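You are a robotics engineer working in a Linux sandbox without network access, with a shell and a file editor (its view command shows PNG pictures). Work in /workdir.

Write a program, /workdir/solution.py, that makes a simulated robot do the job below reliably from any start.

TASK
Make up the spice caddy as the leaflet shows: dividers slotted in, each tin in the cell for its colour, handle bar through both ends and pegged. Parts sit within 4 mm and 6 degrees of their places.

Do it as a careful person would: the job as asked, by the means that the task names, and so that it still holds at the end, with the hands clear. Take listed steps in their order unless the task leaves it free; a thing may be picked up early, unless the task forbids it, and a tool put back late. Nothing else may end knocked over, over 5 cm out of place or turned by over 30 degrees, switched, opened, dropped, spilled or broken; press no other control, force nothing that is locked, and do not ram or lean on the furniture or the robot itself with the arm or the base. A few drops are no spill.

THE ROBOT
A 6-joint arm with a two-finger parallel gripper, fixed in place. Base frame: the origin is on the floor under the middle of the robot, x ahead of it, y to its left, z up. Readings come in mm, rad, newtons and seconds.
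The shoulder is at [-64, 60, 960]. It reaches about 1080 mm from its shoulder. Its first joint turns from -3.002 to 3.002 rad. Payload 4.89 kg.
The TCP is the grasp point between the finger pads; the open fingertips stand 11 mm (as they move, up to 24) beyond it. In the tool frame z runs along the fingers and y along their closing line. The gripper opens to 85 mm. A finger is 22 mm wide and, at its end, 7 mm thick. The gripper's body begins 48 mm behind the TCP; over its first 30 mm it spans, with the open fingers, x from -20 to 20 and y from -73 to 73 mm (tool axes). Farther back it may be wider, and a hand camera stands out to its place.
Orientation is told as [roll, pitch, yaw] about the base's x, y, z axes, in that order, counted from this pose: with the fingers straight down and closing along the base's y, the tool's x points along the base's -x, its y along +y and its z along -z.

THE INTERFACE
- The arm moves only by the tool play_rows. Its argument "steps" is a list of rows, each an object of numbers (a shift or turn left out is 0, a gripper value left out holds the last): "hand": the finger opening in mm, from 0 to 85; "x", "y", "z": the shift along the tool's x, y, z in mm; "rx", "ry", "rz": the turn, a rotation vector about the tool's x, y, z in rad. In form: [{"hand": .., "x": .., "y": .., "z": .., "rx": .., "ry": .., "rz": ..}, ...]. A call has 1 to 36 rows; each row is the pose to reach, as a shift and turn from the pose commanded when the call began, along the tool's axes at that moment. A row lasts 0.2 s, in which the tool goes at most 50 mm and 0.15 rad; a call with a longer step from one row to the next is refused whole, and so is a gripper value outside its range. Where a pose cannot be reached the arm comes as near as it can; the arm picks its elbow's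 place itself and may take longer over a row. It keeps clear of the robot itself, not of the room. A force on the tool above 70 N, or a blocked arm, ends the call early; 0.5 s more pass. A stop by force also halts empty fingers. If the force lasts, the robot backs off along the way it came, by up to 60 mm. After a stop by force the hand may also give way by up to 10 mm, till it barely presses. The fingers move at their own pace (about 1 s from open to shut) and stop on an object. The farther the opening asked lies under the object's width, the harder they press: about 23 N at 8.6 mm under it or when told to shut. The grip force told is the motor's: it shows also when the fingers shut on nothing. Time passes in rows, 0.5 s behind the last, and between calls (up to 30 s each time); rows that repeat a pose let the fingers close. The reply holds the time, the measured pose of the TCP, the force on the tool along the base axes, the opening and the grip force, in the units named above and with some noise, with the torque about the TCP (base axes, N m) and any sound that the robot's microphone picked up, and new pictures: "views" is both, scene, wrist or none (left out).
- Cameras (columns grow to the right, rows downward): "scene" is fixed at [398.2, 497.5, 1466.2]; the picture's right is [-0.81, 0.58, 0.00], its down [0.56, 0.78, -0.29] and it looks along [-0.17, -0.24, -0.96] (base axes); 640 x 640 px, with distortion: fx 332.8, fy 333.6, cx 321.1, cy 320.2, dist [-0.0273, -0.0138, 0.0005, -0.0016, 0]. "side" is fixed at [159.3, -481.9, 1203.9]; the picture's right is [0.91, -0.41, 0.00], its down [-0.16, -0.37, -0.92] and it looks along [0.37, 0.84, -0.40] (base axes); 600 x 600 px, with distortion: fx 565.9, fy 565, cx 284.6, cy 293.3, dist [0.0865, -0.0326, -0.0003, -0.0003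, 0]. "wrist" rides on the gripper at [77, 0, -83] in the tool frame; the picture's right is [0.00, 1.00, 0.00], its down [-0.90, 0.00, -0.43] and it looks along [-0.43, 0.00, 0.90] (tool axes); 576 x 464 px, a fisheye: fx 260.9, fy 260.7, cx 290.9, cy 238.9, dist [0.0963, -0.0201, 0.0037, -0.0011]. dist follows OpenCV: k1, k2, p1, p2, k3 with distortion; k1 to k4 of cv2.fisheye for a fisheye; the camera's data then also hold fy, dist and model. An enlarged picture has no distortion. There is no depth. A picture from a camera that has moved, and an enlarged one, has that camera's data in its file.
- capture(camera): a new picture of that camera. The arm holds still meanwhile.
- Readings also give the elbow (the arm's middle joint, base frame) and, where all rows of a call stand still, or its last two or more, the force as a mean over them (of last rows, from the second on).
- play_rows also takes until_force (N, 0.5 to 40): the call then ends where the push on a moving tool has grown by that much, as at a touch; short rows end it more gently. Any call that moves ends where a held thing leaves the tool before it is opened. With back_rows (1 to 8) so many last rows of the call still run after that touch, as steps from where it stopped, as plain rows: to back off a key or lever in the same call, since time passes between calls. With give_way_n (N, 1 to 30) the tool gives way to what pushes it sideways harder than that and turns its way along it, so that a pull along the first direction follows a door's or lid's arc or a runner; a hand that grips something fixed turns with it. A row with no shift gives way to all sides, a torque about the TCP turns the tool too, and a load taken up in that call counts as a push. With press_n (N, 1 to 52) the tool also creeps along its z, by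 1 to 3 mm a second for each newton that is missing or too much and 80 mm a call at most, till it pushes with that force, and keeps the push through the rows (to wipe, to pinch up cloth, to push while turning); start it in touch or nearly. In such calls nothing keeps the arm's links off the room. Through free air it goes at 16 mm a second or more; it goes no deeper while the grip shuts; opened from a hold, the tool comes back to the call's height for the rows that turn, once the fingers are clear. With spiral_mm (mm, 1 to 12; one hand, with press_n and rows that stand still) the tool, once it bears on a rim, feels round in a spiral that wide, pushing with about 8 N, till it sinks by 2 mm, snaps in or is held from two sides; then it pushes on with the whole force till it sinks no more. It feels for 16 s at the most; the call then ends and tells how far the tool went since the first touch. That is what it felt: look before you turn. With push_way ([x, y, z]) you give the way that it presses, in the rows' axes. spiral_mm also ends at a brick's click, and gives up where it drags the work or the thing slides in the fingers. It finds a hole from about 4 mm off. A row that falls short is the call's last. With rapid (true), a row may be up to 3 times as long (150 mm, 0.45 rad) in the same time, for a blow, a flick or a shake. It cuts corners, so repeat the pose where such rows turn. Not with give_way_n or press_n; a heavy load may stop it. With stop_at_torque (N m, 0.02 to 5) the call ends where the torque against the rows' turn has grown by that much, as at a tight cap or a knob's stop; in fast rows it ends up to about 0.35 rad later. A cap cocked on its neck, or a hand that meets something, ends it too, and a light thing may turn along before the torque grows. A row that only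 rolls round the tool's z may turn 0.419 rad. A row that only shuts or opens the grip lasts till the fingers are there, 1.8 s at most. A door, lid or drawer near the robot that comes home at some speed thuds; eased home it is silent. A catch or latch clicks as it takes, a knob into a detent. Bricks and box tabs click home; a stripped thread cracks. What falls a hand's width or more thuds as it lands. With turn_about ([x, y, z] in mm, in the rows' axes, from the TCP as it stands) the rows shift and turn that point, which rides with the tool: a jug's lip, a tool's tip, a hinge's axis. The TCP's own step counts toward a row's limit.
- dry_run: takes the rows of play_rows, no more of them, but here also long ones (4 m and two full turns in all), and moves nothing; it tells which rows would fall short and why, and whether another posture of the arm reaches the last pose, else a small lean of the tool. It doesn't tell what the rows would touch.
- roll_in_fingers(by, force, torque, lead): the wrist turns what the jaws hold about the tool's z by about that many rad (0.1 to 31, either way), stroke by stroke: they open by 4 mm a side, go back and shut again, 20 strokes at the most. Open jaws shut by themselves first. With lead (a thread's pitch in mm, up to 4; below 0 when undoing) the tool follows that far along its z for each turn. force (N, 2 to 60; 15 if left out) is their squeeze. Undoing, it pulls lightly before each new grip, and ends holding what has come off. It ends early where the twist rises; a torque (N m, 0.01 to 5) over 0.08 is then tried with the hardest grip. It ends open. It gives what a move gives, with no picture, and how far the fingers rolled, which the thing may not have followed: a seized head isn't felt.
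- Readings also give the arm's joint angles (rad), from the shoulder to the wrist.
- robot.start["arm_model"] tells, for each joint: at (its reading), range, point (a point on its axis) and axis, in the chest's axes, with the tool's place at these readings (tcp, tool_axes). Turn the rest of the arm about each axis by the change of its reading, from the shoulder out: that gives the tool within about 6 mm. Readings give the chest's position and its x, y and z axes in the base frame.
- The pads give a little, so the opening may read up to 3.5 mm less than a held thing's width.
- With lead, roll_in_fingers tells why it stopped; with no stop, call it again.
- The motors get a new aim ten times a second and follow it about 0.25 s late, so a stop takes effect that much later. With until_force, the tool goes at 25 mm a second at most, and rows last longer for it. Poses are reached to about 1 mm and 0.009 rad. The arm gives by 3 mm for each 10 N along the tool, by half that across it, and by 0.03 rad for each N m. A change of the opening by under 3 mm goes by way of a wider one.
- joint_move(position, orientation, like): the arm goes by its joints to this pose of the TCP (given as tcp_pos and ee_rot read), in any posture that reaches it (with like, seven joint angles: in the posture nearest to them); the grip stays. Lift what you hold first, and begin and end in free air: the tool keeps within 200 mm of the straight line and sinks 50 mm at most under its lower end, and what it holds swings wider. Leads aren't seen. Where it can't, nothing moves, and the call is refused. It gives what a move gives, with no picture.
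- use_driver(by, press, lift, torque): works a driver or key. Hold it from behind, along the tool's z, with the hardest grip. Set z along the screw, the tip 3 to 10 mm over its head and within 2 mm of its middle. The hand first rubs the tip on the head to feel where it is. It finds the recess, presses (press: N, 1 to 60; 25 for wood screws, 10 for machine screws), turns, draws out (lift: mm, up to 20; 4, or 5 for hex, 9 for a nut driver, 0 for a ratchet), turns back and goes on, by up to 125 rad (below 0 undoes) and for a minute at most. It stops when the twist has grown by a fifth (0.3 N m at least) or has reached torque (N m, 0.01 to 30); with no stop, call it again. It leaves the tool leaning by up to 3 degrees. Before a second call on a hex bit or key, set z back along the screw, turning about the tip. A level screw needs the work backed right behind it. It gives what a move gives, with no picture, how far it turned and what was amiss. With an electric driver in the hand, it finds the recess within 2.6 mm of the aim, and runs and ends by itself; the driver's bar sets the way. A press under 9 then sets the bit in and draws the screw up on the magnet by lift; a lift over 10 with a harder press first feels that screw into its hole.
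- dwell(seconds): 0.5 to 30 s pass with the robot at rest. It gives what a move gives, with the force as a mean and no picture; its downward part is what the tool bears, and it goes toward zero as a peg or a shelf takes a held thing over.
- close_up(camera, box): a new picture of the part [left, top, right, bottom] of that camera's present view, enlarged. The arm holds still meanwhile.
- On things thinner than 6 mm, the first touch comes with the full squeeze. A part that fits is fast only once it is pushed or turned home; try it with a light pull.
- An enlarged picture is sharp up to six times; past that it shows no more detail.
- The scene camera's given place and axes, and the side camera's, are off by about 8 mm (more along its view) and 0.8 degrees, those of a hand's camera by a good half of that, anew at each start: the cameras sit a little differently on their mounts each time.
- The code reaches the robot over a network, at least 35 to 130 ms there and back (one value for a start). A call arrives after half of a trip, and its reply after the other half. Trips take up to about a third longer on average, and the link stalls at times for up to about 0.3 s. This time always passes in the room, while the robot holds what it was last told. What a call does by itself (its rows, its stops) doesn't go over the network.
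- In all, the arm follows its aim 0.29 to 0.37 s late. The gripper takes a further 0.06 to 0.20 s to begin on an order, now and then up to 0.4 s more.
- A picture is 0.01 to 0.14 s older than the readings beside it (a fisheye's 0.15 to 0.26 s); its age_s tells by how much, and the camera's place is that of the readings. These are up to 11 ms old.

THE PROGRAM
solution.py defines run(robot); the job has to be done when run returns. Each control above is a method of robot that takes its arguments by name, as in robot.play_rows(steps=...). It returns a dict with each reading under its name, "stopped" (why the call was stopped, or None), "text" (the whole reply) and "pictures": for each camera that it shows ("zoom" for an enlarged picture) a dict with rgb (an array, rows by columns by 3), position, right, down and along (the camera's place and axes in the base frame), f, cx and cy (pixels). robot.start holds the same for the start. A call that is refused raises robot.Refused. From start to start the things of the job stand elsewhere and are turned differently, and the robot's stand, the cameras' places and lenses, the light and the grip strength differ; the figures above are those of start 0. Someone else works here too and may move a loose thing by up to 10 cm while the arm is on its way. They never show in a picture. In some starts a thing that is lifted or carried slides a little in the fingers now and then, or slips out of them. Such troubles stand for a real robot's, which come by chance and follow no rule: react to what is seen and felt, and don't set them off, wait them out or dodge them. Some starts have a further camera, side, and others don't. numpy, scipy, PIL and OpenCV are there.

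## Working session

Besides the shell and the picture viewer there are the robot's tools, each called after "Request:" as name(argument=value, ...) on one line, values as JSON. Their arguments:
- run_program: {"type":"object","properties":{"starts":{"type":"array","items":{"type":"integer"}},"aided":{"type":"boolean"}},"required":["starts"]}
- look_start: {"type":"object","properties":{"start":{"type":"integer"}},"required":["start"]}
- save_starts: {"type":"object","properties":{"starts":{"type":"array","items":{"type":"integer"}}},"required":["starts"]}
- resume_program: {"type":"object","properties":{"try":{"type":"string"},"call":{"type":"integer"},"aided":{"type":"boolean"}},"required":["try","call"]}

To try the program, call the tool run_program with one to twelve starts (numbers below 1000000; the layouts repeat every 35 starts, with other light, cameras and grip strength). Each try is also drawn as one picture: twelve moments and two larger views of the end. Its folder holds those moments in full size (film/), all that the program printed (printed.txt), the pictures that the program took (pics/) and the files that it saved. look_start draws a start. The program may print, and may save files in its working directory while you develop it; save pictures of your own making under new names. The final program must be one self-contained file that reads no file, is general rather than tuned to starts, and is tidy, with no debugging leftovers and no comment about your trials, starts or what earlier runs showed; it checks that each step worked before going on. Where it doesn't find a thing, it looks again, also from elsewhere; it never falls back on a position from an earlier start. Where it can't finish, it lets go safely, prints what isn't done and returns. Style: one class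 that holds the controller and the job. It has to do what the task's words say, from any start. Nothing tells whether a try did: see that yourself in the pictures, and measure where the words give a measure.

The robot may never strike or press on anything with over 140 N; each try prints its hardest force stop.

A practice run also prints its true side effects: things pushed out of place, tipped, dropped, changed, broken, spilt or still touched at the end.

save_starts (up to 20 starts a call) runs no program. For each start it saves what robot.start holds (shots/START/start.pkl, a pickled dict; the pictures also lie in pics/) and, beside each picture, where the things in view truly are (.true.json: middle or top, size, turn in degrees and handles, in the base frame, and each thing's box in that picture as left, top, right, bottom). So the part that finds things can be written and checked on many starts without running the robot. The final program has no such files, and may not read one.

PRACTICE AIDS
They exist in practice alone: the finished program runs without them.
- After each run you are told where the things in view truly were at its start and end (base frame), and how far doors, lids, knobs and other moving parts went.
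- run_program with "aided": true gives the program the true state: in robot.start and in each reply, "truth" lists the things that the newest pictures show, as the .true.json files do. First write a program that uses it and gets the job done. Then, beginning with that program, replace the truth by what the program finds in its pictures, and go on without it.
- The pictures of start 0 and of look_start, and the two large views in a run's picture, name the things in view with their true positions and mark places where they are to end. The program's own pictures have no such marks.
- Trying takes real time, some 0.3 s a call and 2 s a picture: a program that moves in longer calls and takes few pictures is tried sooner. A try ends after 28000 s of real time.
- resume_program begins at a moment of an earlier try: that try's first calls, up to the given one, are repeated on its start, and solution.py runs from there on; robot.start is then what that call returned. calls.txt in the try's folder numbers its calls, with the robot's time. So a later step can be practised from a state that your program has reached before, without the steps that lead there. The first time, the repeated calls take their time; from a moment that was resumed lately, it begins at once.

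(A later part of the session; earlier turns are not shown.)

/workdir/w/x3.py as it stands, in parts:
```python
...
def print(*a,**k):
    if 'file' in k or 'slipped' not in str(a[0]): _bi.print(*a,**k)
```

View /workdir/w/m.png

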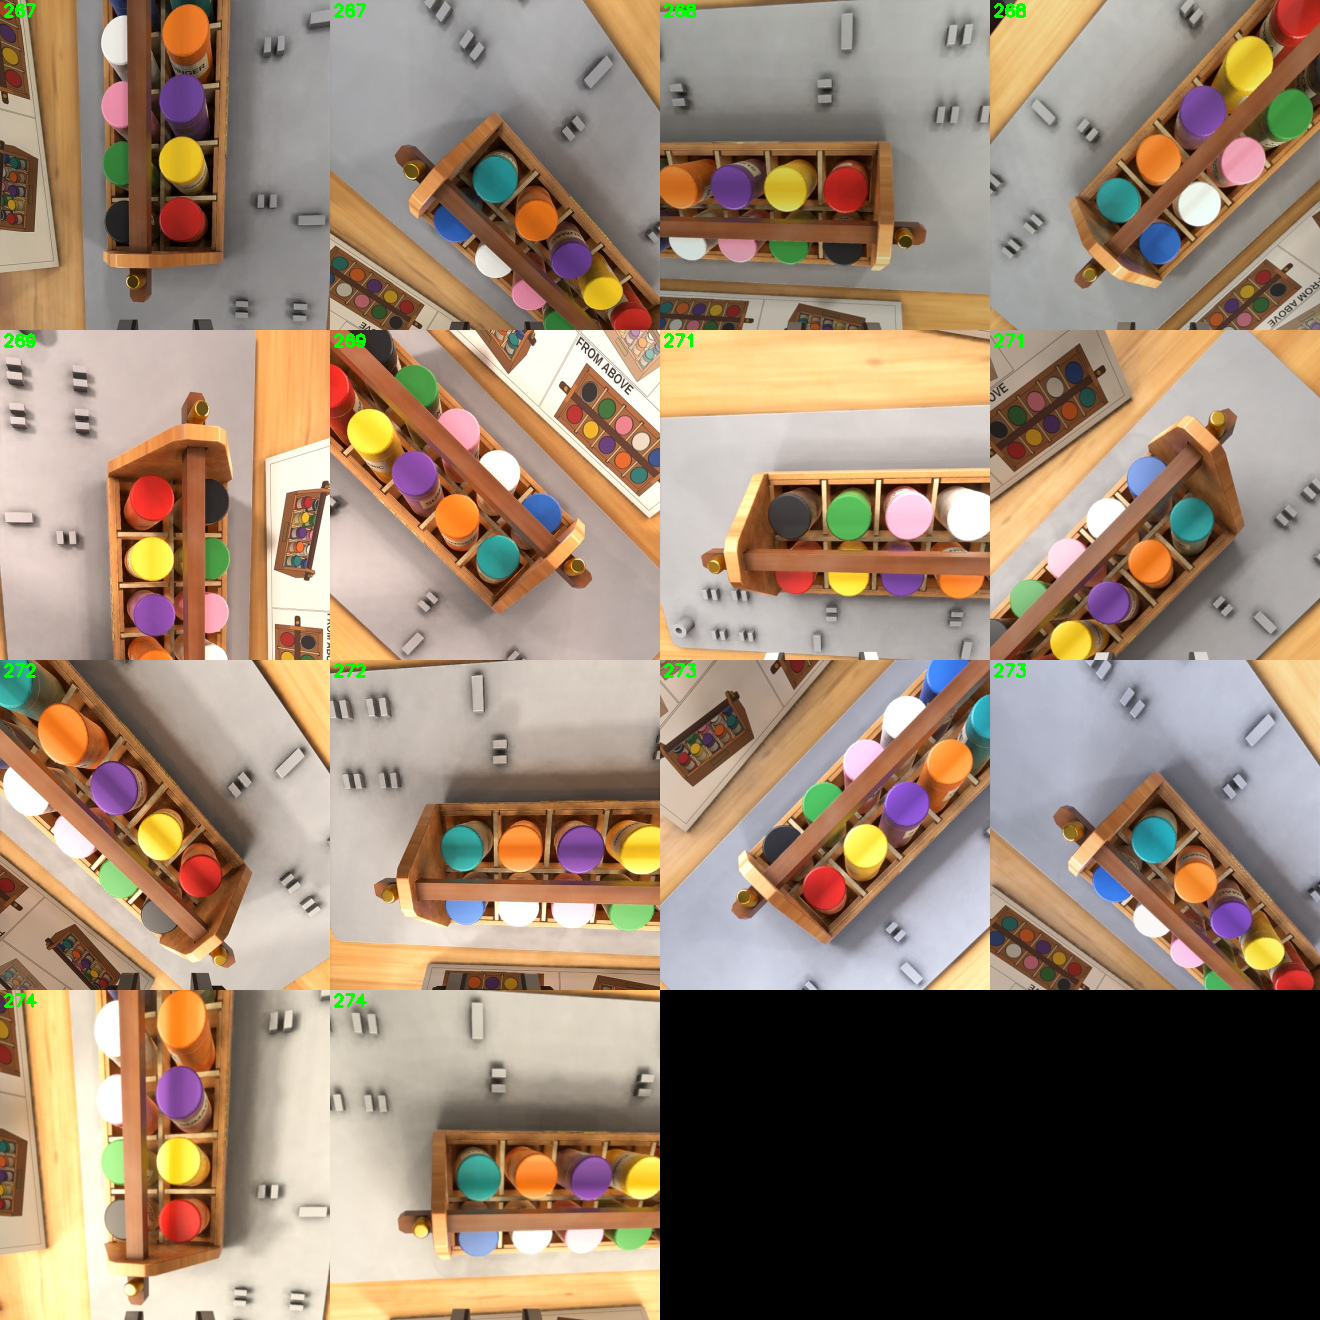

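View /workdir/runs/054_start270/film.png

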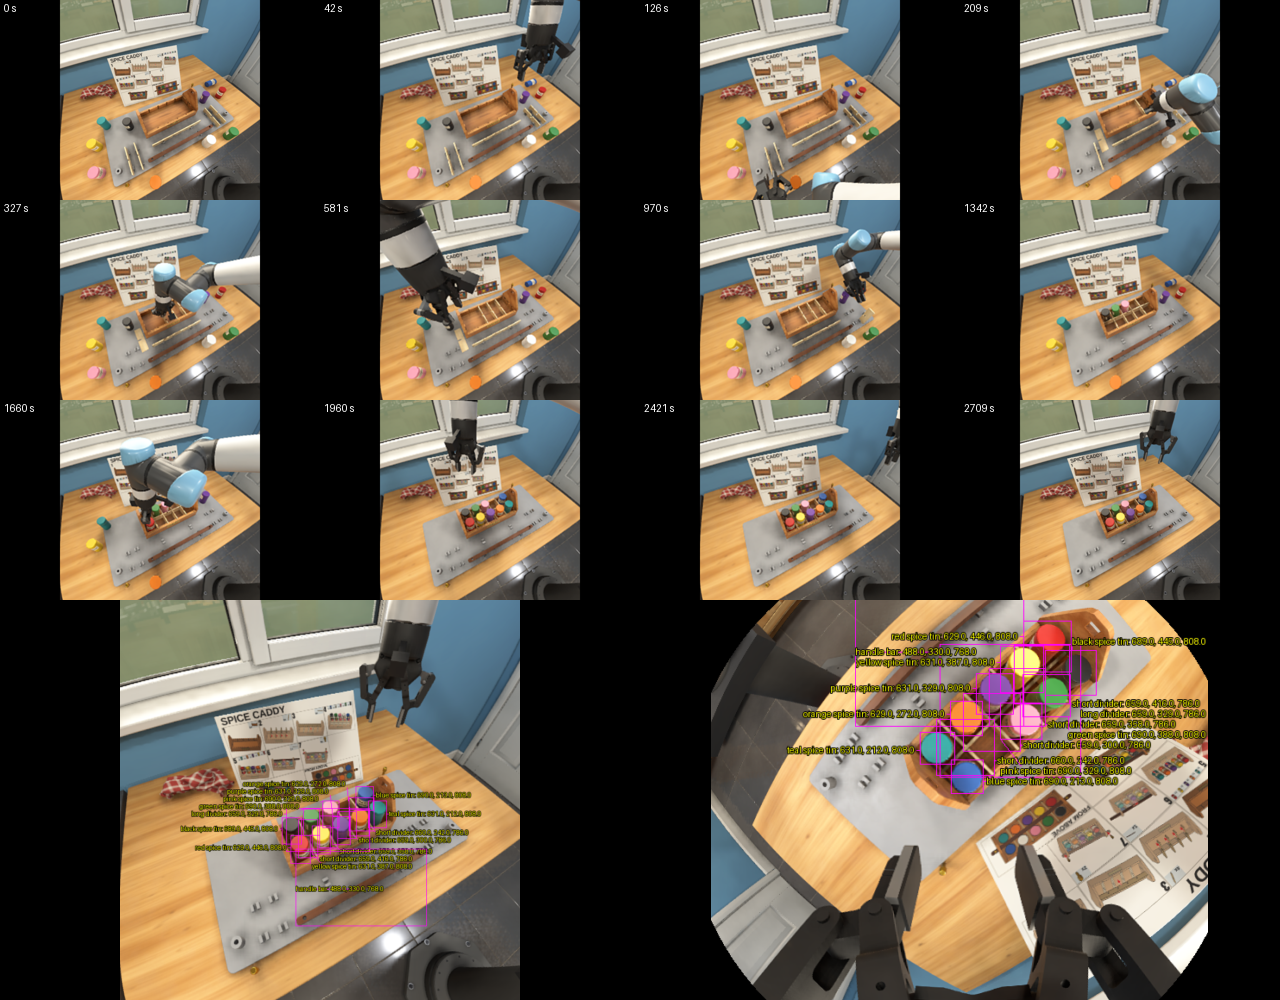

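```bash
cd /workdir; python3 - <<'E'
import numpy as np
# true end places: 4 short dividers, long divider, ten tins in the leaflet's order, bar
R={258:"711 293 710 409 710 351 710 467 710 380 740 496 740 439 740 382 741 321 741 264 681 498 682 440 680 381 681 323 680 263 710 379",
260:"660 143 660 317 660 201 660 259 660 230 690 347 690 288 691 230 690 172 691 114 630 346 630 288 630 231 631 172 630 114 659 231",
261:"660 243 660 417 661 302 660 360 661 331 689 446 690 388 691 331 691 272 691 216 631 447 630 387 630 330 630 273 630 214 660 332",
262:"508 -496 549 -455 467 -537 426 -578 487 -517 592 -455 549 -498 509 -538 468 -580 426 -620 548 -413 509 -454 466 -495 426 -537 385 -578 487 -517",
263:"610 509 610 567 610 394 610 452 610 481 640 597 641 539 641 480 641 423 642 365 580 596 580 538 582 479 580 422 580 365 610 482",
264:"611 293 610 467 610 351 610 408 610 379 640 496 640 438 640 380 640 322 640 264 581 496 581 438 581 380 581 322 580 264 609 379",
266:"610 293 612 467 611 351 611 409 611 380 643 497 644 437 643 380 642 322 640 264 583 497 581 438 581 380 581 322 579 265 612 381",
267:"560 518 560 343 560 401 560 459 560 431 591 547 592 488 592 431 591 373 591 313 531 545 531 487 531 431 528 372 530 314 560 431",
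268:"579 -426 620 -385 537 -466 497 -507 558 -446 662 -385 621 -427 580 -468 538 -510 498 -550 621 -343 579 -385 538 -425 497 -466 456 -506 557 -447",
269:"760 -140 760 -83 760 -198 760 -256 760 -170 791 -54 792 -112 791 -170 791 -227 791 -286 731 -53 730 -112 731 -170 730 -228 730 -286 760 -169",
271:"660 509 660 567 660 451 660 393 660 479 691 596 690 538 691 480 691 423 690 364 630 596 629 537 631 481 630 422 630 363 660 479",
272:"611 293 610 467 610 351 610 408 610 380 640 497 641 437 640 379 641 322 641 263 580 495 582 439 582 380 581 322 581 264 610 381",
273:"660 360 660 243 660 301 660 417 661 330 689 446 690 388 690 329 691 272 692 214 630 447 630 388 631 330 630 273 631 213 660 330",
274:"610 243 610 417 610 301 610 359 610 329 640 446 640 388 642 331 640 272 641 213 579 447 581 389 581 329 579 271 580 214 610 331"}
for s,t in R.items():
    p=np.array(t.split(),float).reshape(-1,2)@[1,1j]; p[:4]=sorted(p[:4],key=lambda z:z.imag)
    n=np.array([-87j,-29j,29j,87j,0]+[x+1j*y for x in(30,-30) for y in(116,58,0,-58,-116)]+[0])
    c=p[:5].mean(); r=((p[:5]-c)*n[:5].conj()).sum(); r/=abs(r)
    print(s,round(abs((p-c)/r-n).max(),1),end=' | ')
E
echo; grep -n -E "print\(|import |open\(|truth|sleep" solution.py; grep -c "^class " solution.py; cmp solution.py runs/054_start274/solution.py && echo "same file as tried"
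```

```text
258 3.0 | 260 1.4 | 261 1.6 | 262 1.8 | 263 2.6 | 264 1.5 | 266 2.5 | 267 2.1 | 268 1.9 | 269 2.1 | 271 1.6 | 272 2.5 | 273 1.8 | 274 2.3 | 
6:import itertools
7:from contextlib import contextmanager, suppress
8:from functools import lru_cache
9:from types import SimpleNamespace as Record
11:import cv2
12:import numpy as np
13:from scipy import fft, ndimage
14:from scipy.optimize import linear_sum_assignment
15:from scipy.spatial import ConvexHull
16:from scipy.spatial.distance import cdist
17:from scipy.spatial.transform import Rotation
1944:                print(f'{part.name}: {trouble}')
1987:                print(f'Stopped: {trouble}')
1989:        print(f"Not in place: {', '.join(missing)}" if missing else 'The caddy is made up.')
4
same file as tried
```

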